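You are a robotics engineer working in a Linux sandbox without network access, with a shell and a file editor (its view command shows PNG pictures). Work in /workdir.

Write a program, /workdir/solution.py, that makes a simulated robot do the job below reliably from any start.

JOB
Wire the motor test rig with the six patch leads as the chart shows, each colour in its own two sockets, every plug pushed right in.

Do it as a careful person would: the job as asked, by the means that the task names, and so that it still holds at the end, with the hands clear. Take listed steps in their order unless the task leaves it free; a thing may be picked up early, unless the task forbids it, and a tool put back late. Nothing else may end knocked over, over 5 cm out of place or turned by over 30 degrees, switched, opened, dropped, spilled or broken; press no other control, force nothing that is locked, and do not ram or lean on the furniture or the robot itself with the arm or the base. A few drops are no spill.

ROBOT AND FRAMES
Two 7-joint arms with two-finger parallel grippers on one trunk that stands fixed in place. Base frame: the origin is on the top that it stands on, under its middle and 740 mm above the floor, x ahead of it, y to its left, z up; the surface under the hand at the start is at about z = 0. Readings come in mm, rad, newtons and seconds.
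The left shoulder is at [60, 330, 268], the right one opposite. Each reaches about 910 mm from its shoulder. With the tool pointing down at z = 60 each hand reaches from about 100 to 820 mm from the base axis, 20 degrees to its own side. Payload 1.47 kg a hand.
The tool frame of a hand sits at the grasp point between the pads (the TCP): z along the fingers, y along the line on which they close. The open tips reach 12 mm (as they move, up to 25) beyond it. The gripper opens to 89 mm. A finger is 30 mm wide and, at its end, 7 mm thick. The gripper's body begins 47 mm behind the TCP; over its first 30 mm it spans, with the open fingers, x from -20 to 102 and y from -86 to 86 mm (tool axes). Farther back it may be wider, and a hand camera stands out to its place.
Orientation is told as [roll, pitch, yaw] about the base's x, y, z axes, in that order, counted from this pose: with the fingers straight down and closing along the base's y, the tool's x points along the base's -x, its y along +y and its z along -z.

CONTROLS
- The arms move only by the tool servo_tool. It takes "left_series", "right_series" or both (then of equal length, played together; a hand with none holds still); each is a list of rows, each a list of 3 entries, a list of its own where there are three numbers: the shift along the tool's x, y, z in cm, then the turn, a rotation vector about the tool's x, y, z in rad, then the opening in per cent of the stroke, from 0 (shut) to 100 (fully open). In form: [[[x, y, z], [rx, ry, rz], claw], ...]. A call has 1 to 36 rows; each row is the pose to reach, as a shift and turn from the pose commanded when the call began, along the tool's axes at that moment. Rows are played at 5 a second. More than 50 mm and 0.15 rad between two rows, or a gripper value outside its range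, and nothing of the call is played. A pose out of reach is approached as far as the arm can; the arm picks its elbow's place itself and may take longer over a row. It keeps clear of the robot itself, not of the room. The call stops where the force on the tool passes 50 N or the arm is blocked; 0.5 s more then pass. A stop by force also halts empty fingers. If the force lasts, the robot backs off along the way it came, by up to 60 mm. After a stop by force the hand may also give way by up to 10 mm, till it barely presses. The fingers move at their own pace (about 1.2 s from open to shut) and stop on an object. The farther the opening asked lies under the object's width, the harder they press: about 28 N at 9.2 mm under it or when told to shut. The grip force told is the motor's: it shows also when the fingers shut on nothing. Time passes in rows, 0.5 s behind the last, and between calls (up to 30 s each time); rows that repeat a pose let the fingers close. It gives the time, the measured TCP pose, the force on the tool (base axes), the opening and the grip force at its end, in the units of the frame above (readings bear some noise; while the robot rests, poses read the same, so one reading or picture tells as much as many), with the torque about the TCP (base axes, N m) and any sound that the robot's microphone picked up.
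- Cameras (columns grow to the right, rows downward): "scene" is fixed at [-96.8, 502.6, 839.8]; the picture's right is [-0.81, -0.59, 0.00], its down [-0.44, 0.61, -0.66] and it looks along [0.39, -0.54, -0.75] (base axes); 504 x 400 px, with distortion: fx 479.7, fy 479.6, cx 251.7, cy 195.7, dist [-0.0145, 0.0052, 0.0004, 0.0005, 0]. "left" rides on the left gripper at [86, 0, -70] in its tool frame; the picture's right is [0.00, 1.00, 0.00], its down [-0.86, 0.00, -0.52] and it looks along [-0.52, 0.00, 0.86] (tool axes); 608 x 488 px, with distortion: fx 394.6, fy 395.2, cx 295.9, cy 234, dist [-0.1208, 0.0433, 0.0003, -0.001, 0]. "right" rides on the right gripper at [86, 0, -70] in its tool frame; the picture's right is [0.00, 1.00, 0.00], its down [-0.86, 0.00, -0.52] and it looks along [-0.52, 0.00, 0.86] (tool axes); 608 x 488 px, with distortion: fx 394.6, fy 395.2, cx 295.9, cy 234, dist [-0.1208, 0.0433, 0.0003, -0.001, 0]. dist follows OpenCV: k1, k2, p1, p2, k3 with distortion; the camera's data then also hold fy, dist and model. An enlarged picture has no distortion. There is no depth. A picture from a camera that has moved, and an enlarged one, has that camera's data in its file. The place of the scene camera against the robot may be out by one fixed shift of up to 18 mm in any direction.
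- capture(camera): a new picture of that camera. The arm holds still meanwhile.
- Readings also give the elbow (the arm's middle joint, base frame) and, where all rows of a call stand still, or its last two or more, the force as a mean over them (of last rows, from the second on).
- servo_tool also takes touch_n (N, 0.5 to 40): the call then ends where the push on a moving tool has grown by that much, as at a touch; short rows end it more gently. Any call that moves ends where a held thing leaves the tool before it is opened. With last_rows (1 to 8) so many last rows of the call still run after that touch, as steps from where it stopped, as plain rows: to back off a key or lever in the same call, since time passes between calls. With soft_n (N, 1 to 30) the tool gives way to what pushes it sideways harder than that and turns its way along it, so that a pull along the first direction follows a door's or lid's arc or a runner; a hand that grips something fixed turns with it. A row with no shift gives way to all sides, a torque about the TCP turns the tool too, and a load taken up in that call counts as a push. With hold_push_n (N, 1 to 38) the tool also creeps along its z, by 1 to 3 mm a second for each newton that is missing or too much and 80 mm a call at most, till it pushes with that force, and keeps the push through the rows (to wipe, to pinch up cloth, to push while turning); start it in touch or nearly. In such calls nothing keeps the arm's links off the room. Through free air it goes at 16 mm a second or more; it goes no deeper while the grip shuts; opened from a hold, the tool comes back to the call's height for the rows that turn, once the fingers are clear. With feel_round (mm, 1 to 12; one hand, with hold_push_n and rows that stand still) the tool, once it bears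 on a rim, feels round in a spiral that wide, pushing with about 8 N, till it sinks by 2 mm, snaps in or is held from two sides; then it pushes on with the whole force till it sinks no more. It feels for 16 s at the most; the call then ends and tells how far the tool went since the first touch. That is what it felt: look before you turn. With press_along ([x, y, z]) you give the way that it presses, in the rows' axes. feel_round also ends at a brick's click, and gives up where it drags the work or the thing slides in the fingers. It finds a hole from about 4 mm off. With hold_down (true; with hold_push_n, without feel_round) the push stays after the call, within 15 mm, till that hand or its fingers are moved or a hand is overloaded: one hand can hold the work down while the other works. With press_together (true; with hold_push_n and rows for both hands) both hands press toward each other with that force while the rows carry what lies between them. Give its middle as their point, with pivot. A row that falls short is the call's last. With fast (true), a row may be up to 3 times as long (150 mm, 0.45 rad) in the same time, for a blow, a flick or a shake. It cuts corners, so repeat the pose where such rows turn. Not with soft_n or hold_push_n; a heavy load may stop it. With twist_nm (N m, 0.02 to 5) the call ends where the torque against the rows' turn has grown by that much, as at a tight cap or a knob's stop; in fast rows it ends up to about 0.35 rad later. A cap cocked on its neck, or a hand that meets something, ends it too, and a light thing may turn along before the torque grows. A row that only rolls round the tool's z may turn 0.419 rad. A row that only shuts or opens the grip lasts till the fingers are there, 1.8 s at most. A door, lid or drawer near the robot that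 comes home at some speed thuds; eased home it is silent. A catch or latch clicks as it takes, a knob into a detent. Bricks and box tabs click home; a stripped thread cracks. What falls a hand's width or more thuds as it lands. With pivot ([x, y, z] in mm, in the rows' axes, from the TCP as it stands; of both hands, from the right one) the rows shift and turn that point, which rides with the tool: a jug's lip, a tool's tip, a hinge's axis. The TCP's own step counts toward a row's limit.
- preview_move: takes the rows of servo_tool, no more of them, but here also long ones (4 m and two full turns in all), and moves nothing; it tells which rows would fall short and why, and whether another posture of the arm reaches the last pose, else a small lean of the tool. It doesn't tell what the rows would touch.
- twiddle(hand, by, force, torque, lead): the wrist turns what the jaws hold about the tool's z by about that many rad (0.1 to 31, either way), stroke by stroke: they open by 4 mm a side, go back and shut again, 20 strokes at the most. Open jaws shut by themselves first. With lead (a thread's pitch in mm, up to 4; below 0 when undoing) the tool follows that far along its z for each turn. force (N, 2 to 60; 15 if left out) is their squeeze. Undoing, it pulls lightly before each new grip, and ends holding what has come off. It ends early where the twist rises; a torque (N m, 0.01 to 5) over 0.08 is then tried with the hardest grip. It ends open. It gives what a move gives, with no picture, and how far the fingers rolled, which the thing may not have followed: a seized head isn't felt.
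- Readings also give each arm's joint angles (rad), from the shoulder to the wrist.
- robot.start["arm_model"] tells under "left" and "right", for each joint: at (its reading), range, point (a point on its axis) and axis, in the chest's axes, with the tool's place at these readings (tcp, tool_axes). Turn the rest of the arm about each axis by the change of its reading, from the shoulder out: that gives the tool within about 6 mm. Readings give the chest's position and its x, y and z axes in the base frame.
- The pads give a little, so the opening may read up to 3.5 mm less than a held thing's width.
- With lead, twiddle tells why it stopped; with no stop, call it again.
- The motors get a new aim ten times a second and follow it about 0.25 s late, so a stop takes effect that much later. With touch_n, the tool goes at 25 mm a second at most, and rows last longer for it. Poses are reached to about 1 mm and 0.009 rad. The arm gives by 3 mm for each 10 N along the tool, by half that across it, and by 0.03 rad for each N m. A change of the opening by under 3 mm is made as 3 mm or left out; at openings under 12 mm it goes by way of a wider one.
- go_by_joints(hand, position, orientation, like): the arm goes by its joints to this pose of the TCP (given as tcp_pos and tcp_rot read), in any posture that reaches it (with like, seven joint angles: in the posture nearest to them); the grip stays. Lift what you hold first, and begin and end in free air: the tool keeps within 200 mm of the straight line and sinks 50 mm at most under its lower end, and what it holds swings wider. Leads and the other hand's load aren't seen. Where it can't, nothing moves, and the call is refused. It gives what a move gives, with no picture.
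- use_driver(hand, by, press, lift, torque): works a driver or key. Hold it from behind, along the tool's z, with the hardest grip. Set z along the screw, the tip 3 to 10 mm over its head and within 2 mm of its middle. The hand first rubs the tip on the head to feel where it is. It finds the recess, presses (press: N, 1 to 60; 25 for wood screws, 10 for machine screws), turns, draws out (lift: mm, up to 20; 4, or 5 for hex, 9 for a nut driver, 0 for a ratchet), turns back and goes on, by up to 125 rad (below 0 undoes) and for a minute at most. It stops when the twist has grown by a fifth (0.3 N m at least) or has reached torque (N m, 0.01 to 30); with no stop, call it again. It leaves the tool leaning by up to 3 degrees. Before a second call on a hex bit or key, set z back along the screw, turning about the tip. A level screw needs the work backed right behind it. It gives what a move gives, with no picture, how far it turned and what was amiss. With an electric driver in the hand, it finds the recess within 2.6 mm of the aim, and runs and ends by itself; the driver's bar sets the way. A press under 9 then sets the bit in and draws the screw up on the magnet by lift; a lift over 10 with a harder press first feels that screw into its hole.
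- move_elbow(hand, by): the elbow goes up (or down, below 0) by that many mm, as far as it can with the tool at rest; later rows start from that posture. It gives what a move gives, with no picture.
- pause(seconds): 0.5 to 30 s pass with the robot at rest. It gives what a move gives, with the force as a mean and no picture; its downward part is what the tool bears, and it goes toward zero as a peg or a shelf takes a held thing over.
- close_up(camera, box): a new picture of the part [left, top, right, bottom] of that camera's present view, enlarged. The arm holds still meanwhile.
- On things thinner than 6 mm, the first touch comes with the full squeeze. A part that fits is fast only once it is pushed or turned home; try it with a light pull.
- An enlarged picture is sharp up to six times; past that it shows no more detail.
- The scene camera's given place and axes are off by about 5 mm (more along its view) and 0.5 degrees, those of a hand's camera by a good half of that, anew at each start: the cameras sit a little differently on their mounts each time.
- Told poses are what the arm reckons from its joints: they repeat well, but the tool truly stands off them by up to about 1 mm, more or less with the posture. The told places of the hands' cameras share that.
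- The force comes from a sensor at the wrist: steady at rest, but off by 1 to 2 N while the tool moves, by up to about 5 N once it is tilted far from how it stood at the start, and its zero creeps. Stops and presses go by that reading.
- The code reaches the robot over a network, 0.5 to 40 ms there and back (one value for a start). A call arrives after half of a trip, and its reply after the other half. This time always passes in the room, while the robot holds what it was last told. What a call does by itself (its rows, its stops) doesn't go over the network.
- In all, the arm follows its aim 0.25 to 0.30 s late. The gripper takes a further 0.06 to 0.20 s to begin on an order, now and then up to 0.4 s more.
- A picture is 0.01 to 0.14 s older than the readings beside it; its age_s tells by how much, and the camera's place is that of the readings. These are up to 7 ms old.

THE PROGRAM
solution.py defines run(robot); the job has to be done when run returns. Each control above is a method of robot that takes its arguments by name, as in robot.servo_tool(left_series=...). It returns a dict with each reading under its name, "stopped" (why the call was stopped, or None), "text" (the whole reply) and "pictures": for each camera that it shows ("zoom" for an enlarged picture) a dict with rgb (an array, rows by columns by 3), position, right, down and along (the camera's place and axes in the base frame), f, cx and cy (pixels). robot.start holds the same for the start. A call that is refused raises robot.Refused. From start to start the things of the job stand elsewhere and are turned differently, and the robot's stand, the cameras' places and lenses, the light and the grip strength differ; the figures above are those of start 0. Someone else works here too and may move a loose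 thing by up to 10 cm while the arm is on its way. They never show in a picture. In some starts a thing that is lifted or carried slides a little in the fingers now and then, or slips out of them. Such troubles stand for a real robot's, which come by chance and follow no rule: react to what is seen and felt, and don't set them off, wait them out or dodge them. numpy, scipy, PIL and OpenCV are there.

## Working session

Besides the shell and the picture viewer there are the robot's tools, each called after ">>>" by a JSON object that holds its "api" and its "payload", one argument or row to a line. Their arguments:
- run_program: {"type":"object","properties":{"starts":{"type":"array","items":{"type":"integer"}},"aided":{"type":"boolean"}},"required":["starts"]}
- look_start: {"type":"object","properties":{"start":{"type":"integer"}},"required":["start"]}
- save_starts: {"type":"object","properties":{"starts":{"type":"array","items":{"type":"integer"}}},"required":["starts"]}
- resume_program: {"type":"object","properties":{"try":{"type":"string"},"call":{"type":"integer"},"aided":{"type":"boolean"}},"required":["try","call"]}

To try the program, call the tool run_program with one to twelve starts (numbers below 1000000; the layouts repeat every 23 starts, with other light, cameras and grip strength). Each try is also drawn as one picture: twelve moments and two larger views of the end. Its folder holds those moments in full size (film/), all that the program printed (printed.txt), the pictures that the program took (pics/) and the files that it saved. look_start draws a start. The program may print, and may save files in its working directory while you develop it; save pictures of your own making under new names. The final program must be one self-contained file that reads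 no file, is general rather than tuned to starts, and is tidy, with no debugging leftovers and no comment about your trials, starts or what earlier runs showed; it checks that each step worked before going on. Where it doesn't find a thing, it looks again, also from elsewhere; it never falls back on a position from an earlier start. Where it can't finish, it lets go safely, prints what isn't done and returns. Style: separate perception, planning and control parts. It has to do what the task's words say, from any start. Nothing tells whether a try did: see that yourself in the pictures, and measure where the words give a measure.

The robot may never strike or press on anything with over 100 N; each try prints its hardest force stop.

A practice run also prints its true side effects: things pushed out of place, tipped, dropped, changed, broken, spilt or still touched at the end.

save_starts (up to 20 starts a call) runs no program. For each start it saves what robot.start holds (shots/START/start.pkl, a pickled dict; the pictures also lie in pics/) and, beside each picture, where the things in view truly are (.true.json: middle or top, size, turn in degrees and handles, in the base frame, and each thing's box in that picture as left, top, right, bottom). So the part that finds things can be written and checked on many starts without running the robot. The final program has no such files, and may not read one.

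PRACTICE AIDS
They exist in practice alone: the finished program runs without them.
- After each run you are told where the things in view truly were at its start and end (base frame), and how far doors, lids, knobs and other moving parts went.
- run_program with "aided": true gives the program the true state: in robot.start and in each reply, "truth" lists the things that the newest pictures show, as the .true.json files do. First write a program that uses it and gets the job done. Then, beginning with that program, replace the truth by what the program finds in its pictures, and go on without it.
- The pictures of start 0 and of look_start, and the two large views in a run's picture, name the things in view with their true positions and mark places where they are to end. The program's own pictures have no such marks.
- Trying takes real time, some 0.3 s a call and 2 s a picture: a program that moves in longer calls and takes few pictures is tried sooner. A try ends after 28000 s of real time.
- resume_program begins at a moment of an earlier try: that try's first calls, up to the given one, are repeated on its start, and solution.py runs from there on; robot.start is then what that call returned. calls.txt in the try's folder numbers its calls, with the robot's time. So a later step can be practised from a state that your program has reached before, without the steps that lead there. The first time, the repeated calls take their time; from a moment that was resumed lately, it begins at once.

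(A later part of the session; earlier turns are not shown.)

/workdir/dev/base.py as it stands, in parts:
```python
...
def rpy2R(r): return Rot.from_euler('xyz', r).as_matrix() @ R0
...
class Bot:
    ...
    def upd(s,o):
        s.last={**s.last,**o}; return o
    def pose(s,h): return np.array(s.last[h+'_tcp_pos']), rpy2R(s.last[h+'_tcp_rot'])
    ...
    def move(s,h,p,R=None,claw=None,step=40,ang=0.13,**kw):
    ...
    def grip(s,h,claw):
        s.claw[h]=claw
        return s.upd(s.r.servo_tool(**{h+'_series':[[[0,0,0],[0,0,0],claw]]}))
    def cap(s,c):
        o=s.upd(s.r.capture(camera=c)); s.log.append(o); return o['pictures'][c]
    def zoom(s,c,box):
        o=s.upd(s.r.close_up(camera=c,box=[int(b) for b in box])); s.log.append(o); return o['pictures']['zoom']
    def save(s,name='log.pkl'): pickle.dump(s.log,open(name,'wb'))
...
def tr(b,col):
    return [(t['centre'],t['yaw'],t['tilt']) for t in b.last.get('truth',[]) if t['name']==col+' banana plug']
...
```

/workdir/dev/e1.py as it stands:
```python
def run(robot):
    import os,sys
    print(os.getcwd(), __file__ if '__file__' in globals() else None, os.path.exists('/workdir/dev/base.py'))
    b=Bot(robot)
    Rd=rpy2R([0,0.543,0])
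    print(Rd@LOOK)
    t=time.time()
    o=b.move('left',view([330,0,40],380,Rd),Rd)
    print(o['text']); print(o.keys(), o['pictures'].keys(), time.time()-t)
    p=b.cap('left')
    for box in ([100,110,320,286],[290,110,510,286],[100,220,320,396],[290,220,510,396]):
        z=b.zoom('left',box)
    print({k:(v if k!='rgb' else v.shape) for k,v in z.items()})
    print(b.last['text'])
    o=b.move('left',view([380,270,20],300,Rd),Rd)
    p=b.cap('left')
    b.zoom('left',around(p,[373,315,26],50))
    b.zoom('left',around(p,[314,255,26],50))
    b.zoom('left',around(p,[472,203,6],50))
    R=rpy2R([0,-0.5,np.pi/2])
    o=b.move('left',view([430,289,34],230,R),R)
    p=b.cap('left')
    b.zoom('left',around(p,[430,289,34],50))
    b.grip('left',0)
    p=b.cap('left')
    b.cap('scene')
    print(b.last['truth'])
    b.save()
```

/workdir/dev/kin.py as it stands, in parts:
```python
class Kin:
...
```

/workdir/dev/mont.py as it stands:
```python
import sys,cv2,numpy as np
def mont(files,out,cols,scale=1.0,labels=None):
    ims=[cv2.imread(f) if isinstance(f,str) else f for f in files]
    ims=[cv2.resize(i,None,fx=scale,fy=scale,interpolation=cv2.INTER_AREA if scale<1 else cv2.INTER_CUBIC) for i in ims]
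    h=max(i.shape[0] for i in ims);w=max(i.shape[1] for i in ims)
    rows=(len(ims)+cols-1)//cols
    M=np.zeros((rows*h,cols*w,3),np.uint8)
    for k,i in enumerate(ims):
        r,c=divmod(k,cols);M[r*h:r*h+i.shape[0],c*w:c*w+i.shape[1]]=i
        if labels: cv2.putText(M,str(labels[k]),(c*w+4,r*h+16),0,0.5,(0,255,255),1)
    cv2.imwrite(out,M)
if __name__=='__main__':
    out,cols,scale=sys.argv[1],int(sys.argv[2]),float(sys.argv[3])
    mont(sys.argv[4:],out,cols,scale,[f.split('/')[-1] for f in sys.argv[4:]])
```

View /workdir/view/a.png

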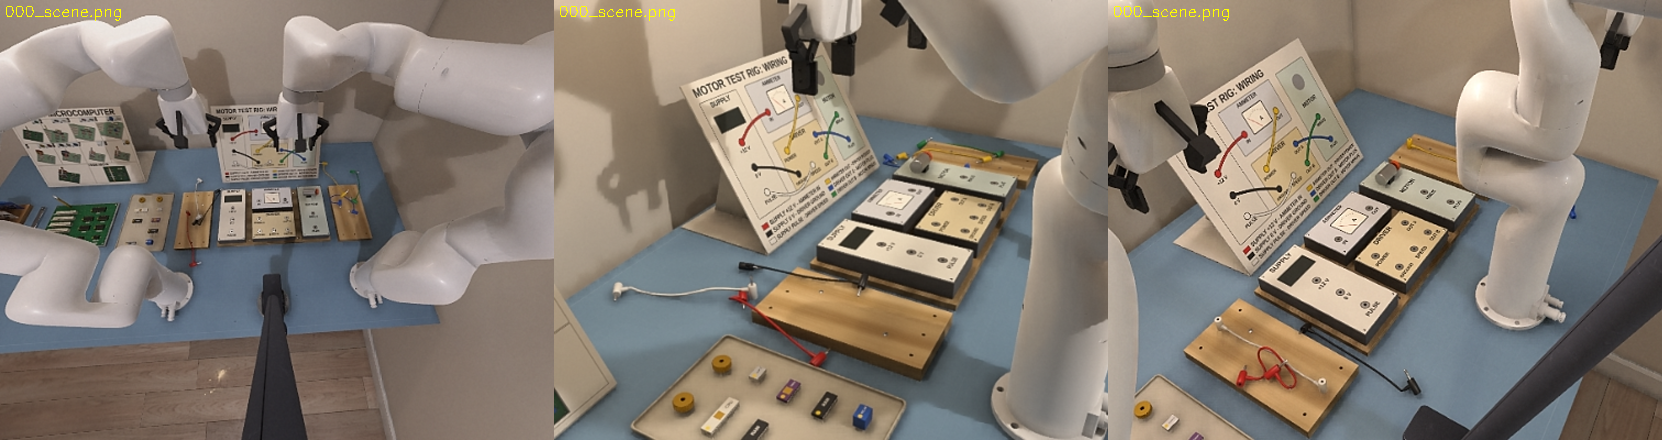

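```bash
cd /workdir
mkdir -p src; cat > src/a_head.py <<'E'
import itertools

import cv2
import numpy as np
from scipy import ndimage
from scipy.optimize import least_squares
from scipy.spatial import cKDTree
from scipy.spatial.transform import Rotation

# ======================================================================
# Geometry helpers
# ======================================================================

UP = np.array([0.0, 0.0, 1.0])
TOOL_DOWN = np.diag([-1.0, 1.0, -1.0])


def unit(v):
    v = np.asarray(v, float)
    return v / (np.linalg.norm(v, axis=-1, keepdims=True) + 1e-12)


def turn(rotvec):
    return Rotation.from_rotvec(rotvec).as_matrix()


def turn_between(a, b):
    """Rotation vector, in the axes of frame a, that takes frame a to frame b."""
    return Rotation.from_matrix(a.T @ b).as_rotvec()


def tool_frame(yaw, pitch=0.0, roll=0.0):
    return Rotation.from_euler("xyz", [roll, pitch, yaw]).as_matrix() @ TOOL_DOWN


def tool_angles(frame):
    return Rotation.from_matrix(frame @ TOOL_DOWN).as_euler("xyz")


def heading(v):
    return float(np.arctan2(v[1], v[0]))


def level(angle):
    return np.array([np.cos(angle), np.sin(angle), 0.0])


def wrap(angle):
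    return (angle + np.pi) % (2 * np.pi) - np.pi


def lifted(xy, z):
    xy = np.asarray(xy, float)[..., :2]
    return np.concatenate([xy, np.broadcast_to(np.asarray(z, float)[..., None], xy.shape[:-1] + (1,))], -1)


def sample(image, uv):
    """Bilinear values of an image at pixel places of any shape."""
    flat = np.asarray(uv, np.float32).reshape(-1, 2)
    width = 1024
    padded = np.zeros((-(-len(flat) // width) * width, 2), np.float32)
    padded[:len(flat)] = flat
    out = cv2.remap(image, padded.reshape(-1, width, 2), None, cv2.INTER_LINEAR, borderMode=cv2.BORDER_REPLICATE)
    return out.reshape((-1,) + image.shape[2:])[:len(flat)].reshape(np.shape(uv)[:-1] + image.shape[2:])

E
cat > src/b_view.py <<'E'

# ======================================================================
# Perception: pictures
# ======================================================================

class View:
    """A picture with its camera; `mount` is the camera's measured shift and turn in its own axes."""

    def __init__(self, picture, mount=None):
        self.picture = picture
        self.rgb = picture["rgb"]
        self.size = np.array(self.rgb.shape[1::-1])
        self.focal = np.array([picture["f"], picture.get("fy", picture["f"])])
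        self.centre = np.array([picture["cx"], picture["cy"]])
        self.dist = picture.get("dist")
        axes = np.column_stack([picture["right"], picture["down"], picture["along"]])
        mount = np.zeros(6) if mount is None else mount
        self.position = np.asarray(picture["position"], float) + axes @ mount[:3]
        self.axes = Rotation.from_matrix(axes).as_matrix() @ turn(mount[3:])

    def _distort(self, xy):
        if self.dist is None:
            return xy
        k1, k2, p1, p2, k3 = self.dist
        x, y = xy[..., 0], xy[..., 1]
        r2 = np.minimum(x * x + y * y, 2.0)
        gain = 1 + r2 * (k1 + r2 * (k2 + r2 * k3))
        return np.stack([x * gain + 2 * p1 * x * y + p2 * (r2 + 2 * x * x),
                         y * gain + p1 * (r2 + 2 * y * y) + 2 * p2 * x * y], -1)

    def project(self, points):
        local = (np.asarray(points, float) - self.position) @ self.axes
        return self._distort(local[..., :2] / np.maximum(local[..., 2:], 1.0)) * self.focal + self.centre

    def rays(self, uv):
        seen = (np.asarray(uv, float) - self.centre) / self.focal
        xy = seen.copy()
        for _ in range(0 if self.dist is None else 8):
            xy += seen - self._distort(xy)
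        return unit(lifted(xy, 1.0) @ self.axes.T)

    def on_plane(self, uv, z):
        rays = self.rays(uv)
        return self.position + rays * ((z - self.position[2]) / rays[..., 2])[..., None]

    def contains(self, uv, margin=0.0):
        return np.all((uv >= margin) & (uv <= self.size - 1 - margin), -1)

    def px_per_mm(self, point):
        return self.focal[0] / ((np.asarray(point) - self.position) @ self.axes[:, 2])

E
cat > src/d_plug.py <<'E'

# ======================================================================
# Perception: the pose of a plug, from its outline
# ======================================================================
# A plug's frame sits where the boot meets the axis: x along the boot, z along the pin.

BODY_RADIUS, BODY_TOP, BODY_FOOT = 6.0, -15.0, 9.0
PIN_RADIUS, PIN_TIP = 1.85, 25.0
BOOT_END = 16.0
CABLE_RADIUS = 1.6
BODY, BOOT, PIN, DOT = range(4)


class Plug:
    def __init__(self, origin, frame, score=0.0):
        self.origin, self.frame, self.score = np.asarray(origin, float), frame, score
        self.boot, self.pin = frame[:, 0], frame[:, 2]
        self.tip = self.origin + PIN_TIP * self.pin
        self.boot_end = self.origin + BOOT_END * self.boot
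        self.top = self.origin + BODY_TOP * self.pin
        self.middle = self.origin + (BODY_TOP + BODY_FOOT) / 2 * self.pin
        self.tilt = float(np.arccos(np.clip(-self.pin[2], -1, 1)))


def _passes_cylinder(points, rays, axis, radius, low, high):
    """Whether the lines through the points cut a finite cylinder round a frame axis."""
    across = [i for i in range(3) if i != axis]
    p, d = points[..., across], rays[..., across]
    dd = (d * d).sum(-1) + 1e-9
    middle = -(p * d).sum(-1) / dd
    room = middle ** 2 - ((p * p).sum(-1) - radius ** 2) / dd
    centre = points[..., axis] + middle * rays[..., axis]
    reach = np.sqrt(np.maximum(room, 0)) * np.abs(rays[..., axis])
    return (room > 0) & (centre + reach > low) & (centre - reach < high)


def plug_outline(eyes, step):
    """Outline points, their outward normals, lengths and parts, for camera places in the plug's frame."""
    eyes = eyes[:, None, :]
    pieces = []

    def sides(part, axis, low, high, radii):
        along = np.linspace(low, high, max(2, int((high - low) / step) + 1))
        direction = np.eye(3)[axis]
        spine = along[:, None] * direction
        normal = np.cross(direction, unit(spine - eyes))
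        length = np.linalg.norm(normal, axis=-1) * (high - low) / len(along)
        radius = np.linspace(*radii, len(along))[:, None]
        for sign in (1, -1):
            pieces.append((spine + sign * radius * unit(normal), sign * unit(normal), length, part))

    def rim(part, z, outward, radius, bevel, whole):
        angles = np.linspace(0, 2 * np.pi, max(8, int(2 * np.pi * radius / step)), endpoint=False)
        radial = np.stack([np.cos(angles), np.sin(angles), 0 * angles], -1)
        spine = (radius - bevel) * radial + (z - outward * bevel) * UP
        sight = unit(spine - eyes)
        normal = np.cross(np.cross(UP, radial), sight)
        length = np.linalg.norm(normal, axis=-1) * 2 * np.pi * radius / len(angles)
        normal = unit(normal) * np.sign((normal * (radial + 1e-3 * outward * UP)).sum(-1))[..., None]
        facing = sight[..., 2] * outward < -0.25
        shown = facing if whole else normal[..., 2] * outward > 0
        pieces.append((spine + 0.85 * bevel * normal, normal, length * shown, part))

    sides(BODY, 2, BODY_TOP + 1.5, BODY_FOOT - 1.5, (BODY_RADIUS, BODY_RADIUS))
    rim(BODY, BODY_TOP, -1, BODY_RADIUS, 1.0, False)
    rim(BODY, BODY_FOOT, 1, BODY_RADIUS, 1.0, False)
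    sides(BOOT, 0, 7.0, BOOT_END - 0.5, (3.1, 2.35))
    sides(PIN, 2, BODY_FOOT + 1.0, PIN_TIP - 2.5, (PIN_RADIUS, PIN_RADIUS))
    rim(PIN, PIN_TIP, 1, 1.6, 1.0, False)
    rim(DOT, BODY_TOP, -1, 2.0, 0.0, True)

    points, normals, lengths = (np.concatenate([p[i] for p in pieces], 1) for i in range(3))
    parts = np.concatenate([np.full(p[0].shape[1], p[3]) for p in pieces])
    rays = unit(points - eyes)
    on_body = _passes_cylinder(points, rays, 2, BODY_RADIUS, BODY_TOP, BODY_FOOT)
    on_boot = _passes_cylinder(points, rays, 0, 3.2, 4.0, BOOT_END)
    hidden = np.select([parts == BODY, parts == BOOT, parts == PIN],
                       [on_boot, on_body, on_body & (rays[..., 2] > 0)], False)
    return points, normals, lengths * ~hidden, parts


def edge_channels(rgb):
    """Log brightness and two log colour ratios: steps in them don't depend on the light."""
    log = np.log(rgb.astype(np.float32) + 12.0)
    r, g, b = log[..., 0], log[..., 1], log[..., 2]
    return np.dstack([(r + g + b) / 3, 2.0 * (r - g), 1.5 * ((r + g) / 2 - b)])


class PlugFitter:
    """Lays the plug's outline over one or more views."""

    DIRECTIONS = 8

    def __init__(self, views, near):
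        self.views = views
        self.scales = [v.px_per_mm(near) for v in views]
        self.channels = [cv2.GaussianBlur(edge_channels(v.rgb), (0, 0), max(0.7, 0.08 * s))
                         for v, s in zip(views, self.scales)]
        self._edge_maps = {}

    def edge_map(self, i, slack):
        """Edge strength for each direction, spread over `slack` mm, and the map's scale."""
        if (i, slack) not in self._edge_maps:
            shrink = min(1.0, 4.0 / self.scales[i])
            small = cv2.resize(self.channels[i], None, fx=shrink, fy=shrink, interpolation=cv2.INTER_AREA)
            du, dv = cv2.Scharr(small, -1, 1, 0) / 16, cv2.Scharr(small, -1, 0, 1) / 16
            uu, vv, uv = (du * du).sum(-1), (dv * dv).sum(-1), (du * dv).sum(-1)
            angle = 0.5 * np.arctan2(2 * uv, uu - vv)
            strength = np.sqrt(uu + vv)
            strength = strength ** 2 / (strength ** 2 + 0.12 ** 2)
            radius = slack * self.scales[i] * shrink
            disc = cv2.getStructuringElement(cv2.MORPH_ELLIPSE, (2 * int(radius * 0.7) + 1,) * 2)
            maps = [cv2.GaussianBlur(cv2.dilate((strength * np.cos(angle - a) ** 12).astype(np.float32), disc),
                                     (0, 0), 0.5 * radius)
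                    for a in np.arange(self.DIRECTIONS) * np.pi / self.DIRECTIONS]
            self._edge_maps[i, slack] = np.array(maps), shrink
        return self._edge_maps[i, slack]

    def outline(self, view, origins, frames, step):
        eyes = np.einsum("nji,nj->ni", frames, view.position - origins)
        points, normals, lengths, parts = plug_outline(eyes, step)
        points = points @ frames.transpose(0, 2, 1) + origins[:, None]
        uv = view.project(points)
        outward = view.project(points + 0.1 * normals @ frames.transpose(0, 2, 1)) - uv
        return points, uv, unit(outward), lengths, parts

    def rough_scores(self, origins, frames, slack):
        """Mean edge strength along the outline for many poses."""
        total = np.zeros(len(origins))
        for i, view in enumerate(self.views):
            maps, shrink = self.edge_map(i, slack)
            for a in range(0, len(origins), 2000):
                _, uv, normal, lengths, _ = self.outline(view, origins[a:a + 2000], frames[a:a + 2000], 3.5)
                k = np.round(np.arctan2(normal[..., 1], normal[..., 0]) * self.DIRECTIONS / np.pi).astype(int)
                u = np.clip((uv[..., 0] + 0.5) * shrink, 0, maps.shape[2] - 1).astype(int)
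                v = np.clip((uv[..., 1] + 0.5) * shrink, 0, maps.shape[1] - 1).astype(int)
                found = maps[k % self.DIRECTIONS, v, u] * view.contains(uv)
                total[a:a + 2000] += (found * lengths).sum(1) / (lengths.sum(1) + 20)
        return total / len(self.views)

    def nearest_edges(self, i, uv, normal, reach):
        """For each outline point, the offset in mm of the best edge across it, and its strength."""
        offsets = np.linspace(-reach, reach, 25)
        scale = self.scales[i]
        places = uv[:, None] + offsets[:, None] * scale * normal[:, None]
        half = max(1.0, 0.15 * scale) * normal[:, None]
        step = np.linalg.norm(sample(self.channels[i], places + half) - sample(self.channels[i], places - half), axis=-1)
        merit = np.sqrt(step) * (1 - 0.35 * (offsets / reach) ** 2)
        merit[:, 1:-1] *= (step[:, 1:-1] >= step[:, :-2]) & (step[:, 1:-1] >= step[:, 2:])
        best = merit[:, 1:-1].argmax(1) + 1
        rows = np.arange(len(uv))
        strength = step[rows, best] * (merit[rows, best] > 0)
        return offsets[best], strength ** 2 / (strength ** 2 + 0.07 ** 2)

    def refine(self, origin, frame, reaches=(2.0, 1.6, 1.2, 0.9, 0.7, 0.5, 0.5), prior=None):
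        """Gauss-Newton steps toward the edges. `prior` maps a pose to extra residuals."""
        for reach in reaches:
            rows, gaps = [], []
            for i, view in enumerate(self.views):
                points, uv, normal, lengths, parts = (a[0] if a.ndim > 1 else a for a in
                                                      self.outline(view, origin[None], frame[None], 1.0))
                offset, strength = self.nearest_edges(i, uv, normal, reach)
                weight = lengths * strength * view.contains(uv, 2) / (1 + (offset / (0.45 * reach)) ** 2)
                shift = np.stack([((view.project(points + 0.1 * e) - uv) * normal).sum(-1) for e in np.eye(3)], -1)
                shift /= 0.1 * self.scales[i]
                root = np.sqrt(weight)
                rows.append(np.hstack([shift, np.cross(points - origin, shift) / 15]) * root[:, None])
                gaps.append(offset * root)
            if prior is not None:
                now = prior(origin, frame)
                moved = [prior(origin + e[:3], turn(e[3:] / 15) @ frame) for e in 0.1 * np.eye(6)]
                rows.append((np.array(moved) - now).T / 0.1)
                gaps.append(-now)
            jacobian, gap = np.vstack(rows), np.concatenate(gaps)
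            change = np.linalg.solve(jacobian.T @ jacobian + 0.03 * np.eye(6), jacobian.T @ gap)
            origin, frame = origin + change[:3], turn(change[3:] / 15) @ frame
        return Plug(origin, frame, self.score(origin, frame))

    def score(self, origin, frame):
        """Share of the outline that lies on an edge."""
        shares = []
        for i, view in enumerate(self.views):
            _, uv, normal, lengths, _ = self.outline(view, origin[None], frame[None], 1.0)
            tolerance = max(0.3, 1.0 / self.scales[i])
            offset, strength = self.nearest_edges(i, uv[0], normal[0], 3 * tolerance)
            good = strength * np.exp(-0.5 * (offset / tolerance) ** 2) * view.contains(uv[0], 2)
            shares.append((good * lengths[0]).sum() / (lengths[0].sum() + 10))
        return float(np.mean(shares))

    def best_of(self, origins, frames, slack, tries, prior=None):
        """Refines the best few, mutually different, of many poses and returns the winner."""
        scores = self.rough_scores(origins, frames, slack)
        marks = np.hstack([origins + PIN_TIP * frames[:, :, 2], origins + BOOT_END * frames[:, :, 0]])
        plugs = []
        for _ in range(tries):
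            k = scores.argmax()
            plugs.append(self.refine(origins[k], frames[k], prior=prior))
            scores[np.linalg.norm(marks - marks[k], axis=1) < 7.0] = -1
        return max(plugs, key=lambda p: p.score)


def fit_held_plug(views, tcp, tool):
    """The plug that hangs by its cable at the camera's side of the fingers."""
    fitter = PlugFitter(views, tcp + tool @ [34, 0, 25])
    grid = np.array(list(itertools.product(np.radians(np.arange(-180, 180, 10)), np.radians([-15, 0, 15, 30]),
                                           np.radians([-15, 0, 15]), np.arange(15.0, 28.0, 2.0))))
    frames = tool @ Rotation.from_euler("xyz", np.c_[grid[:, 0], -grid[:, 1], grid[:, 2]]).as_matrix() @ turn(np.pi * UP)
    ends = tcp + np.c_[grid[:, 3], np.zeros(len(grid)), np.full(len(grid), 21.0)] @ tool.T

    def at_fingertips(origin, frame):
        end = (origin + BOOT_END * frame[:, 0] - tcp) @ tool
        return np.array([0.05 * end[1], 0.08 * (end[2] - 21.0)])

    return fitter.best_of(ends - BOOT_END * frames[:, :, 0], frames, 1.2, 8, at_fingertips)

E
cat > dev/dbg.py <<'E'
import pickle,glob,time,sys,os
sys.path.insert(0,'/workdir/dev')
from mont import mont
for _f in sorted(glob.glob('/workdir/src/*.py')): exec(compile(open(_f).read(),_f,'exec'))
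np.set_printoptions(precision=2,suppress=True,linewidth=200)
def draw_plug(view,plug,im=None,col=(0,255,0)):
    im=view.rgb[...,::-1].copy() if im is None else im
    _,uv,n,l,parts=PlugFitter.outline(None,view,plug.origin[None],plug.frame[None],1.0)
    for p,w in zip(uv[0],l[0]):
        if w>0: cv2.circle(im,(int(round(p[0])),int(round(p[1]))),1,col,-1)
    return im
E
cat > dev/t.py <<'E'
exec(open('dev/dbg.py').read())
L=pickle.load(open('runs/010_start0/log.pkl','rb'))
cam=np.array([[0,1,0],[-.856,0,-.517],[-.517,0,.856]])
mount=np.r_[cam@[0.26,1.31,-4.88],cam@[-.0017,-.0044,-.0044]]
ims=[]
for a,z in zip(L[2::2],L[3::2]):
    P,R=a['pose']; v=View(z['pictures']['zoom'],mount); t=time.time()
    p=fit_held_plug([v],P,R); print(round(time.time()-t,2),round(p.score,2),(p.boot_end-P)@R,p.pin,p.boot,round(np.degrees(p.tilt)),p.origin+4*p.boot+5*p.pin)
    ims.append(draw_plug(v,p))
mont([ims[i] for i in (0,2,6)],'view/a.png',3,1)
E
python3 dev/t.py
```

```text
0.2 0.59 [14.25 -0.82 21.74] [-0.36 -0.61 -0.7 ] [-0.91  0.08  0.4 ] 45 [366.47 307.47  15.97]
0.19 0.81 [17.23 -0.2  19.34] [-0.08  0.49 -0.87] [-1.   -0.07  0.06] 30 [372.4  314.57  75.75]
0.19 0.82 [17.32 -0.18 19.54] [-0.08  0.45 -0.89] [-1.   -0.05  0.06] 27 [358.44 303.21 236.03]
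0.19 0.83 [17.82  0.01 19.39] [-0.08  0.46 -0.89] [-1.   -0.05  0.06] 28 [358.64 303.34 235.68]
0.19 0.66 [16.67 -0.19 19.23] [-0.13  0.47 -0.87] [-0.99 -0.02  0.13] 29 [358.78 273.92 236.2 ]
0.21 0.66 [16.37 -0.24 19.16] [-0.15  0.36 -0.92] [-0.99  0.03  0.17] 23 [358.21 272.97 235.55]
0.19 0.82 [17.9   0.23 18.5 ] [-0.1  -0.87 -0.48] [-0.99  0.08  0.06] 61 [347.67 133.69  88.51]
```

View /workdir/view/a.png

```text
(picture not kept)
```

```bash
cd /workdir
cat > dev/x.py <<'E'
cam=np.array([[0,1,0],[-.856,0,-.517],[-.517,0,.856]])
MOUNT=np.r_[cam@[0.26,1.31,-4.88],cam@[-.0017,-.0044,-.0044]]
def look(b,name,col='red'):
    P,R=b.pose('left')
    z=b.zoom('left',[296-125,70,296+125,270]); b.log[-1]['pose']=(P,R)
    p=fit_held_plug([View(z,MOUNT)],P,R)
    roll=np.degrees(np.arctan2(p.pin@unit(np.cross(UP,R[:,0])),-p.pin[2]))
    print(f"{name} t={b.last['clock']} tcp={P} sc={p.score:.2f} end={(p.boot_end-P)@R} roll={roll:.0f} sag={np.degrees(np.arcsin(p.boot[2])):.0f} tip={p.tip} F={b.last['left_ft_force']}",tr(b,col))
    return p
E
cat > dev/e8.py <<'E'
def run(robot):
    b=Bot(robot); b.claw['left']=0
    R=rpy2R([0,0,np.pi])
    look(b,'start')
    b.move('left',[330,290,260],R); look(b,'high')
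    b.upd(robot.pause(seconds=6)); look(b,'high+6')
    for r in (0.5,0,-0.5,0):
        b.move('left',[330,290,260],rpy2R([r,0,np.pi])); look(b,f'roll {r}')
        b.upd(robot.pause(seconds=3)); look(b,'   later')
    for r in (0.4,-0.4,-0.8):
        b.move('left',[330,290,260],rpy2R([0,r,np.pi])); b.upd(robot.pause(seconds=1)); look(b,f'pitch {r}')
    b.move('left',[330,290,260],R)
    b.move('left',[180,139,260],R); b.upd(robot.pause(seconds=1)); look(b,'front')
    b.move('left',[180,139,185],R); look(b,'touch')
    b.move('left',[230,139,175],R,step=15); look(b,'lay')
    b.move('left',[280,139,145],R,step=15); look(b,'lay')
    b.move('left',[318,139,100],R,step=15); look(b,'lay')
    b.upd(robot.pause(seconds=3)); look(b,'   later')
    b.cap('scene')
    b.save()
E
cat src/*.py dev/base.py dev/kin.py dev/x.py dev/e8.py | sed 's/^def unit(v):$/def unit(v):/' > solution.py; python3 - <<'E'
s=open('/workdir/dev/base.py').read()
s=s.replace("def unit(v):\n    v=np.asarray(v,float); return v/np.linalg.norm(v)\n","def unit(v):\n    v=np.asarray(v,float); return v/(np.linalg.norm(v,axis=-1,keepdims=True)+1e-12)\n")
open('/workdir/dev/base.py','w').write(s)
E
cat src/*.py dev/base.py dev/kin.py dev/x.py dev/e8.py > solution.py; sed -n 10,16p runs/010_start0/calls.txt
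```

```text
10 11.3 s close_up
11 12.3 s servo_tool
12 12.3 s capture
13 12.3 s close_up
14 13.9 s servo_tool
15 14.0 s capture
16 14.0 s close_up
```

>>> {"api": "resume_program", "payload": {
  "try": "010_start0",
  "call": 12,
  "aided": true
}}

```text
start 0: the program ran to its end; ended at 69 s after 45 calls; force stops 0; side effects: red patch is still touched; picture: runs/011_start0/film.png
truly, at the start (base frame, mm): red patch lead middle [272.0, 312.0, 24.0]; red banana plug middle [373.0, 315.0, 26.0], turned -178.0 degrees; black patch lead middle [406.0, 225.0, 17.0]; black banana plug middle [314.0, 255.0, 26.0], turned -5.0 degrees; black banana plug middle [472.0, 203.0, 6.0], turned -103.0 degrees; white patch lead middle [330.0, 285.0, 24.0]; white banana plug middle [230.0, 289.0, 24.0], turned 0.0 degrees; white banana plug middle [430.0, 289.0, 24.0], turned 180.0 degrees; yellow patch lead middle [330.0, -323.0, 24.0]; yellow banana plug middle [230.0, -319.0, 24.0], turned 0.0 degrees; yellow banana plug middle [430.0, -319.0, 24.0], turned 180.0 degrees; blue patch lead middle [356.0, -329.0, 26.0]; blue banana plug middle [304.0, -309.0, 26.0], turned 50.0 degrees; blue banana plug middle [351.0, -294.0, 26.0], turned -32.0 degrees; green patch lead middle [391.0, -347.0, 29.0]; green banana plug middle [293.0, -369.0, 27.0], turned 13.0 degrees
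truly, at the end (base frame, mm): red patch lead middle [255.0, 124.0, 56.0]; red banana plug middle [347.0, 133.0, 77.0], turned 176.0 degrees; black patch lead middle [406.0, 225.0, 17.0]; black banana plug middle [314.0, 255.0, 26.0], turned -5.0 degrees; white patch lead middle [330.0, 285.0, 24.0]; white banana plug middle [230.0, 289.0, 24.0], turned 0.0 degrees; white banana plug middle [430.0, 289.0, 24.0], turned 180.0 degrees; yellow patch lead middle [330.0, -323.0, 24.0]; yellow banana plug middle [230.0, -319.0, 24.0], turned 0.0 degrees; yellow banana plug middle [430.0, -319.0, 24.0], turned 180.0 degrees; blue patch lead middle [356.0, -329.0, 26.0]; blue banana plug middle [304.0, -309.0, 26.0], turned 50.0 degrees; blue banana plug middle [351.0, -294.0, 26.0], turned -32.0 degrees; green patch lead middle [391.0, -347.0, 29.0]; green banana plug middle [293.0, -369.0, 27.0], turned 13.0 degrees; green banana plug middle [471.0, -338.0, 8.0], turned 133.0 degrees
83 end=[17.27  0.35 19.28] roll=-33 sag=5 tip=[361.46 284.2  220.68] F=[-0.8, 0.3, 0.3] [([290.0, 300.0, 94.0], 43.0, 67), ([360.0, 296.0, 238.0], 176.0, 33)]
   later t=37.2 tcp=[329.8 289.5 259.9] sc=0.84 end=[17.59  0.35 19.21] roll=-32 sag=5 tip=[360.69 284.47 220.34] F=[-0.9, 0.3, 0.3] [([289.0, 304.0, 94.0], 40.0, 69), ([359.0, 295.0, 238.0], 176.0, 32)]
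roll 0 t=38.9 tcp=[330.7 291.1 259.8] sc=0.82 end=[16.98  0.35 19.68] roll=-30 sag=4 tip=[361.73 277.79 217.38] F=[-0.1, 0.0, -0.3] [([289.0, 300.0, 91.0], 37.0, 70), ([360.0, 288.0, 236.0], 178.0, 30)]
   later t=42.6 tcp=[330.7 291.  259.7] sc=0.81 end=[17.2   0.28 19.71] roll=-32 sag=4 tip=[361.98 277.11 217.68] F=[0.1, 0.0, -0.2] [([290.0, 296.0, 91.0], 40.0, 69), ([360.0, 288.0, 236.0], 178.0, 31)]
pitch 0.4 t=45.8 tcp=[329.8 289.6 259.5] sc=0.83 end=[17.49  0.36 19.68] roll=-32 sag=-19 tip=[375.3  275.93 233.04] F=[0.4, -0.2, -0.8] [([309.0, 295.0, 82.0], 40.0, 69), ([366.0, 286.0, 249.0], 178.0, 35)]
pitch -0.4 t=49.5 tcp=[329.8 289.5 260.9] sc=0.84 end=[17.15  0.46 19.91] roll=-35 sag=27 tip=[341.92 275.46 209.77] F=[-0.6, 0.5, 0.5] [([279.0, 295.0, 103.0], 40.0, 69), ([347.0, 286.0, 227.0], 178.0, 41)]
pitch -0.8 t=52.8 tcp=[329.7 290.9 259.5] sc=0.81 end=[16.96  0.53 19.84] roll=-44 sag=49 tip=[321.43 276.86 207.75] F=[-1.2, 1.3, 1.6] [([273.0, 296.0, 113.0], 40.0, 69), ([333.0, 288.0, 222.0], 177.0, 57)]
front t=58.6 tcp=[180.2 139.1 260.5] sc=0.84 end=[17.49  0.19 19.54] roll=-32 sag=4 tip=[211.57 125.22 218.58] F=[0.1, 0.1, -0.3] [([157.0, 144.0, 87.0], 42.0, 69), ([209.0, 136.0, 236.0], 178.0, 32)]
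touch t=59.8 tcp=[180.6 139.4 184.9] sc=0.84 end=[17.42  0.15 19.67] roll=-33 sag=4 tip=[211.88 125.24 143.04] F=[-0.1, 0.2, -0.4] [([157.0, 144.0, 12.0], 40.0, 71), ([210.0, 136.0, 161.0], 178.0, 33)]
lay t=61.5 tcp=[230.2 138.7 175.9] sc=0.83 end=[17.29  0.37 19.63] roll=-47 sag=3 tip=[261.64 119.06 138.66] F=[-0.2, -0.1, -0.2] [([164.0, 109.0, 13.0], 37.0, 64), ([259.0, 134.0, 153.0], 176.0, 48)]
lay t=63.1 tcp=[279.5 139.2 144.1] sc=0.67 end=[16.91  1.   22.35] roll=-60 sag=-3 tip=[312.52 116.45 109.76] F=[-0.1, 0.1, 0.1] [([309.0, 134.0, 121.0], 176.0, 51)]
lay t=65.0 tcp=[318.1 138.9  99.8] sc=0.70 end=[16.98  0.8  21.16] roll=-59 sag=-1 tip=[350.1  115.83  65.93] F=[-0.1, 0.1, -0.2] [([347.0, 133.0, 77.0], 176.0, 54)]
   later t=68.8 tcp=[317.9 138.8  99.9] sc=0.67 end=[16.68  0.67 18.53] roll=-47 sag=13 tip=[346.28 119.87  61.02] F=[-0.1, 0.0, 0.0] [([347.0, 133.0, 77.0], 176.0, 54)]
```

```bash
cd /workdir; R=runs/011_start0; head -9 $R/printed.txt | cut -c1-230; python3 dev/mont.py view/a.png 4 0.7 $(ls $R/pics/*_zoom.png | tail -3) $(ls $R/pics/*_scene.png | tail -1)
```

```text
start t=12.3 tcp=[343.5 311.2 100. ] sc=0.84 end=[17.01 -0.16 19.61] roll=30 sag=3 tip=[374.48 324.74  57.83] F=[-0.1, -0.2, -0.2] [([373.0, 315.0, 76.0], -176.0, 30)]
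high t=14.2 tcp=[329.7 289.9 260.4] sc=0.84 end=[17.18  0.39 19.46] roll=-37 sag=4 tip=[360.73 273.83 219.86] F=[0.1, -0.2, -0.1] [([359.0, 286.0, 237.0], 177.0, 33)]
high+6 t=21.0 tcp=[329.8 290.  260.1] sc=0.83 end=[17.17  0.43 19.55] roll=-32 sag=4 tip=[360.9  275.87 218.17] F=[0.0, -0.2, -0.3] [([288.0, 295.0, 92.0], 40.0, 69), ([359.0, 287.0, 236.0], 178.0, 31)]
roll 0.5 t=22.6 tcp=[330.  290.1 259.8] sc=0.81 end=[17.72  0.11 19.26] roll=-25 sag=4 tip=[362.09 270.1  219.31] F=[0.7, 0.0, 0.1] [([289.0, 291.0, 94.0], 39.0, 71), ([359.0, 279.0, 238.0], 180.0, 26)]
   later t=26.4 tcp=[330.  290.2 259.8] sc=0.82 end=[17.71  0.19 19.34] roll=-27 sag=4 tip=[362.12 269.27 219.67] F=[0.8, -0.2, 0.1] [([289.0, 287.0, 94.0], 42.0, 69), ([359.0, 279.0, 238.0], 180.0, 27)]
roll 0 t=28.0 tcp=[330.2 290.  260.9] sc=0.60 end=[17.03  0.62 17.81] roll=159 sag=15 tip=[368.7  298.23 261.59] F=[0.0, -0.1, -0.1] [([289.0, 291.0, 92.0], 43.0, 67), ([360.0, 287.0, 237.0], 178.0, 33)]
   later t=31.8 tcp=[330.2 290.  260.8] sc=0.82 end=[17.19  0.41 19.7 ] roll=-32 sag=4 tip=[361.45 275.92 218.81] F=[-0.1, 0.0, -0.2] [([289.0, 295.0, 92.0], 40.0, 69), ([359.0, 287.0, 237.0], 178.0, 32)]
roll -0.5 t=33.5 tcp=[330.9 289.9 259.9] sc=0.83 end=[17.27  0.35 19.28] roll=-33 sag=5 tip=[361.46 284.2  220.68] F=[-0.8, 0.3, 0.3] [([290.0, 300.0, 94.0], 43.0, 67), ([360.0, 296.0, 238.0], 176.0, 33)]
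   later t=37.2 tcp=[329.8 289.5 259.9] sc=0.84 end=[17.59  0.35 19.21] roll=-32 sag=5 tip=[360.69 284.47 220.34] F=[-0.9, 0.3, 0.3] [([289.0, 304.0, 94.0], 40.0, 69), ([359.0, 295.0, 238.0], 176.0, 32)]
```

View /workdir/view/a.png

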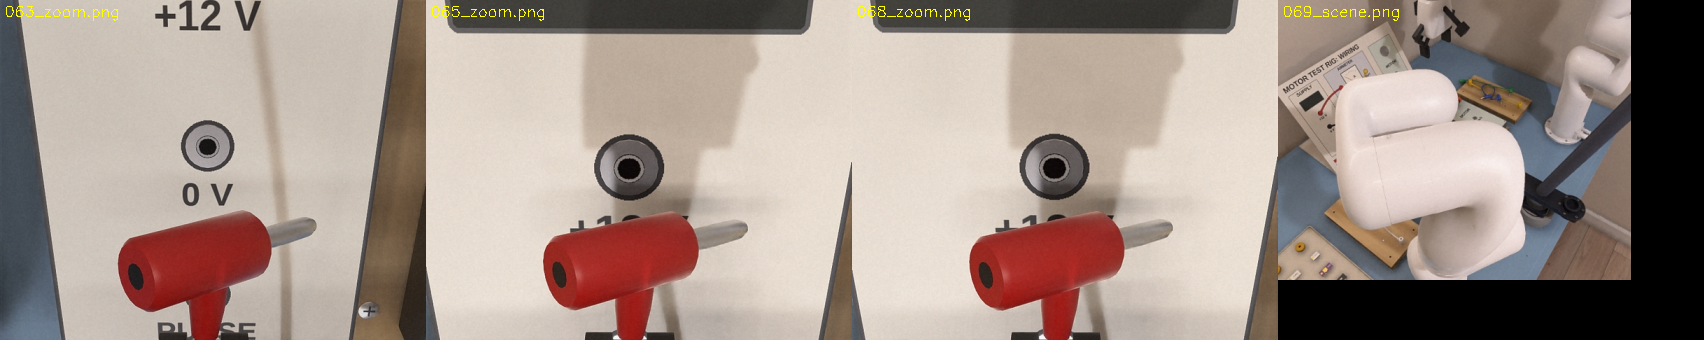

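```bash
cd /workdir; cat > dev/t.py <<'E'
exec(open('dev/dbg.py').read())
L=[o for o in pickle.load(open('runs/011_start0/log.pkl','rb')) if 'pose' in o]
cam=np.array([[0,1,0],[-.856,0,-.517],[-.517,0,.856]])
mount=np.r_[cam@[0.26,1.31,-4.88],cam@[-.0017,-.0044,-.0044]]
ims=[]
for i in (5,2,-1):
    a=L[i]; P,R=a['pose']; v=View(a['pictures']['zoom'],mount); t=time.time()
    p=fit_held_plug([v],P,R); print(round(time.time()-t,2),round(p.score,2),(p.boot_end-P)@R,p.pin,p.boot,round(np.degrees(p.tilt)),p.origin+4*p.boot+5*p.pin)
    f=PlugFitter([v],p.origin); q=f.refine(p.origin,p.frame,reaches=(2,2,2,2,2,1.5,1.5,1,1,.5,.5)); print(q.score,np.degrees(q.tilt),(q.boot_end-P)@R)
    big=cv2.resize(draw_plug(v,p)[236:,120:480],None,fx=1.6,fy=1.6); ims.append(big)
mont(ims,'view/a.png',3,1)
E
python3 dev/t.py
```

```text
0.24 0.6 [17.03  0.62 17.81] [0.24 0.35 0.9 ] [-0.97 -0.    0.26] 155 [360.03 291.17 244.53]
0.6028922478431387 154.50491908671717 [17.28  0.67 17.22]
0.21 0.83 [17.17  0.43 19.55] [-0.08 -0.52 -0.85] [-1.    0.04  0.07] 32 [358.5  286.47 235.43]
0.8256101972794723 31.847215896387027 [17.2   0.42 19.5 ]
0.2 0.67 [16.68  0.67 18.53] [-0.16 -0.72 -0.67] [-0.98  0.01  0.22] 48 [345.48 134.35  75.36]
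0.8217628394647901 54.04078928377751 [17.43  0.5  19.51]
```

View /workdir/view/a.png

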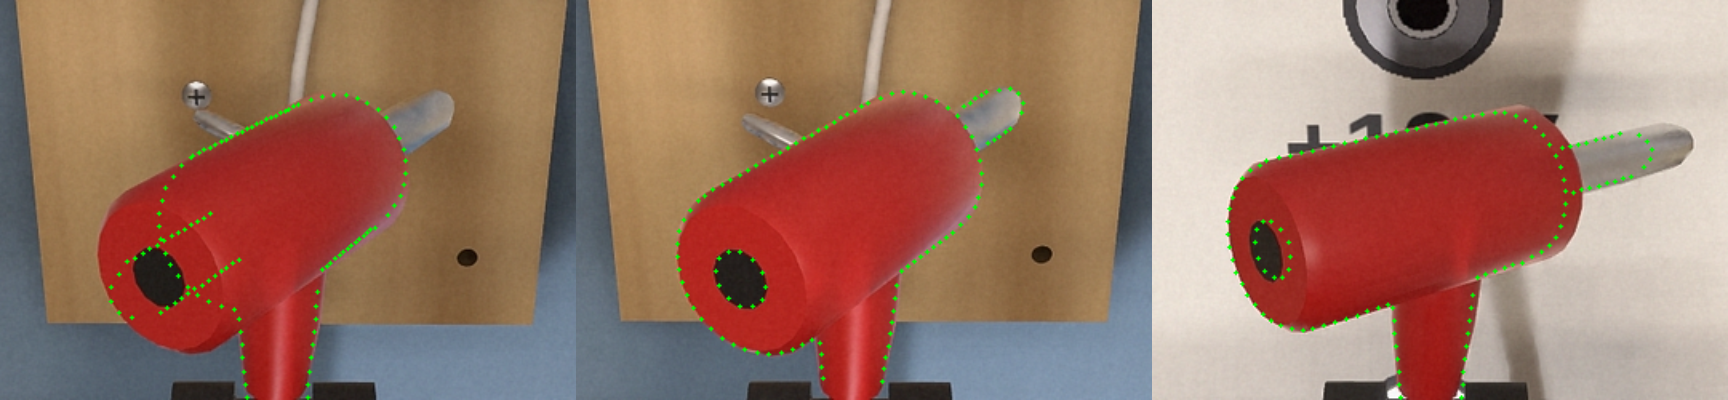

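```bash
cd /workdir; python3 - <<'E'
s=open('src/d_plug.py').read()
s=s.replace("reaches=(2.0, 1.6, 1.2, 0.9, 0.7, 0.5, 0.5)","reaches=(2.5, 2.5, 2.0, 2.0, 1.6, 1.6, 1.2, 0.9, 0.7, 0.5, 0.5)")
s=s.replace("""        return max(plugs, key=lambda p: p.score)
""","""        best = max(plugs, key=lambda p: p.score)
        return max(best, self.refine(best.origin, best.frame, prior=prior), key=lambda p: p.score)
""")
s=s.replace("""np.radians(np.arange(-180, 180, 10)), np.radians([-15, 0, 15, 30]),
                                           np.radians([-15, 0, 15]), np.arange(15.0, 28.0, 2.0))))""","""np.radians(np.arange(-180, 180, 8)), np.radians(np.arange(-20, 30, 8)),
                                           np.radians(np.arange(-16, 17, 8)), np.arange(14.0, 27.0, 1.5))))""")
s=s.replace("frames, 1.2, 8, at_fingertips","frames, 1.0, 12, at_fingertips")
open('src/d_plug.py','w').write(s)
E
python3 dev/t.py; tail -3 runs/011_start0/calls.txt
cat > dev/e9.py <<'E'
def run(robot):
    b=Bot(robot); b.claw['left']=0
    R=rpy2R([0,0,np.pi]); S=np.array([352,139.2,42.])
    p=look(b,'start')
    for h in (6,1.5):
        P=b.pose('left')[0]; b.move('left',P+S+[0,0,h]-p.tip,R,step=8); p=look(b,f'h{h}')
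    P=b.pose('left')[0]; b.move('left',P+S+[0,0,-1.5]-p.tip,R,step=8); 
    off=b.pose('left')[0]-(p.boot_end+b.pose('left')[0]-P)
    pin=p.pin.copy(); boot=p.boot.copy()
    p=look(b,'planted')
    for s,d in ((0.3,2.3),(0.55,2.8),(0.8,3.6),(1,5),(1,7),(1,9),(1,11),(1,13)):
        a=unit((1-s)*pin+s*np.array([0,0,-1.])); bt=unit(boot-a*(a@boot))
        end=S-[0,0,d]-25*a+16*bt
        o=b.move('left',end+off,R,step=3); p=look(b,f's{s} d{d}')
        if o['left_ft_force'][2]>5: break
    b.grip('left',25); p=look(b,'open')
    b.move('left',b.pose('left')[0]+[0,0,30],R); b.cap('left'); print(tr(b,'red'))
    b.save()
E
cat src/*.py dev/base.py dev/kin.py dev/x.py dev/e9.py > solution.py
```

```text
0.71 0.83 [17.41  0.57 19.6 ] [-0.08 -0.55 -0.83] [-1.    0.04  0.07] 34 [359.19 286.26 236.32]
0.8340001223207641 33.60065708836512 [17.44  0.57 19.55]
0.68 0.83 [17.16  0.43 19.58] [-0.08 -0.52 -0.85] [-1.    0.04  0.07] 32 [358.49 286.47 235.41]
0.8304706907964874 31.859964424316058 [17.19  0.42 19.53]
0.69 0.82 [17.42  0.5  19.56] [-0.08 -0.81 -0.59] [-1.    0.07  0.05] 54 [346.81 133.4   76.72]
0.8233232883998326 54.04525692019575 [17.44  0.51 19.49]
55 68.8 s pause
56 68.8 s close_up
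57 69.2 s capture
```

>>> {"api": "resume_program", "payload": {
  "try": "011_start0",
  "call": 55,
  "aided": true
}}

```text
start 0: the program ran to its end; ended at 80 s after 13 calls; force stops 0; side effects: none; picture: runs/012_start0/film.png
truly, at the start (base frame, mm): red patch lead middle [272.0, 312.0, 24.0]; red banana plug middle [373.0, 315.0, 26.0], turned -178.0 degrees; black patch lead middle [406.0, 225.0, 17.0]; black banana plug middle [314.0, 255.0, 26.0], turned -5.0 degrees; black banana plug middle [472.0, 203.0, 6.0], turned -103.0 degrees; white patch lead middle [330.0, 285.0, 24.0]; white banana plug middle [230.0, 289.0, 24.0], turned 0.0 degrees; white banana plug middle [430.0, 289.0, 24.0], turned 180.0 degrees; yellow patch lead middle [330.0, -323.0, 24.0]; yellow banana plug middle [230.0, -319.0, 24.0], turned 0.0 degrees; yellow banana plug middle [430.0, -319.0, 24.0], turned 180.0 degrees; blue patch lead middle [356.0, -329.0, 26.0]; blue banana plug middle [304.0, -309.0, 26.0], turned 50.0 degrees; blue banana plug middle [351.0, -294.0, 26.0], turned -32.0 degrees; green patch lead middle [391.0, -347.0, 29.0]; green banana plug middle [293.0, -369.0, 27.0], turned 13.0 degrees
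truly, at the end (base frame, mm): red patch lead middle [258.0, 136.0, 51.0]; red banana plug middle [346.0, 156.0, 49.0], turned 173.0 degrees; black patch lead middle [406.0, 225.0, 17.0]; black banana plug middle [314.0, 255.0, 26.0], turned -5.0 degrees; white patch lead middle [330.0, 285.0, 24.0]; white banana plug middle [230.0, 289.0, 24.0], turned 0.0 degrees; yellow patch lead middle [330.0, -323.0, 24.0]; yellow banana plug middle [230.0, -319.0, 24.0], turned 0.0 degrees; yellow banana plug middle [430.0, -319.0, 24.0], turned 180.0 degrees; blue patch lead middle [356.0, -329.0, 26.0]; blue banana plug middle [304.0, -309.0, 26.0], turned 50.0 degrees; blue banana plug middle [351.0, -294.0, 26.0], turned -32.0 degrees; green patch lead middle [391.0, -347.0, 29.0]; green banana plug middle [293.0, -369.0, 27.0], turned 13.0 degrees; green banana plug middle [471.0, -338.0, 8.0], turned 133.0 degrees; purple timer chip middle [335.0, 447.0, 8.0], turned -90.0 degrees
start t=68.8 tcp=[317.8 138.7  99.8] sc=0.83 end=[17.54  0.44 19.53] roll=-54 sag=3 tip=[349.15 116.97  64.75] F=[-0.1, 0.0, 0.0] [([347.0, 133.0, 77.0], 176.0, 54)]
h6 t=71.0 tcp=[320.1 161.   83.6] sc=0.75 end=[15.92  0.97 23.79] roll=-77 sag=-4 tip=[349.99 134.15  55.56] F=[-0.1, 0.1, -0.1] [([349.0, 155.0, 63.0], 175.0, 76)]
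h1.5 t=72.7 tcp=[322.7 166.4  71.4] sc=0.73 end=[17.69  0.26 18.17] roll=-91 sag=4 tip=[353.8  139.78  52.74] F=[-0.2, 0.0, 0.0] [([352.0, 160.0, 53.0], 174.0, 92)]
planted t=74.3 tcp=[321.6 165.8  66.2] sc=0.79 end=[17.98  0.52 18.08] roll=-90 sag=-1 tip=[353.09 138.9   48.29] F=[-5.7, 6.5, 19.5] [([351.0, 159.0, 48.0], 174.0, 90)]
s0.3 d2.3 t=76.2 tcp=[321.7 164.5  66.4] sc=0.80 end=[18.02  0.3  17.94] roll=-90 sag=0 tip=[353.64 138.01  48.32] F=[-0.6, 7.9, 13.6] [([351.0, 158.0, 48.0], 175.0, 90)]
open t=78.5 tcp=[321.8 164.7  66.8] sc=0.78 end=[14.06  1.65 23.93] roll=-88 sag=-23 tip=[346.77 136.02  48.07] F=[0.1, 1.1, 1.9] [([346.0, 156.0, 49.0], 173.0, 90)]
[([346.0, 156.0, 49.0], 173.0, 90)]
```

```bash
cd /workdir; R=runs/012_start0; head -4 $R/printed.txt | cut -c1-230; python3 - <<'E'
import cv2,glob,sys
sys.path.insert(0,'dev')
from mont import mont
f=sorted(glob.glob('runs/012_start0/pics/*_zoom.png'))
mont([cv2.imread(x)[200:,120:500] for x in f[-12:]],'view/a.png',4,0.9)
E
```

```text
start t=68.8 tcp=[317.8 138.7  99.8] sc=0.83 end=[17.54  0.44 19.53] roll=-54 sag=3 tip=[349.15 116.97  64.75] F=[-0.1, 0.0, 0.0] [([347.0, 133.0, 77.0], 176.0, 54)]
h6 t=71.0 tcp=[320.1 161.   83.6] sc=0.75 end=[15.92  0.97 23.79] roll=-77 sag=-4 tip=[349.99 134.15  55.56] F=[-0.1, 0.1, -0.1] [([349.0, 155.0, 63.0], 175.0, 76)]
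h1.5 t=72.7 tcp=[322.7 166.4  71.4] sc=0.73 end=[17.69  0.26 18.17] roll=-91 sag=4 tip=[353.8  139.78  52.74] F=[-0.2, 0.0, 0.0] [([352.0, 160.0, 53.0], 174.0, 92)]
planted t=74.3 tcp=[321.6 165.8  66.2] sc=0.79 end=[17.98  0.52 18.08] roll=-90 sag=-1 tip=[353.09 138.9   48.29] F=[-5.7, 6.5, 19.5] [([351.0, 159.0, 48.0], 174.0, 90)]
```

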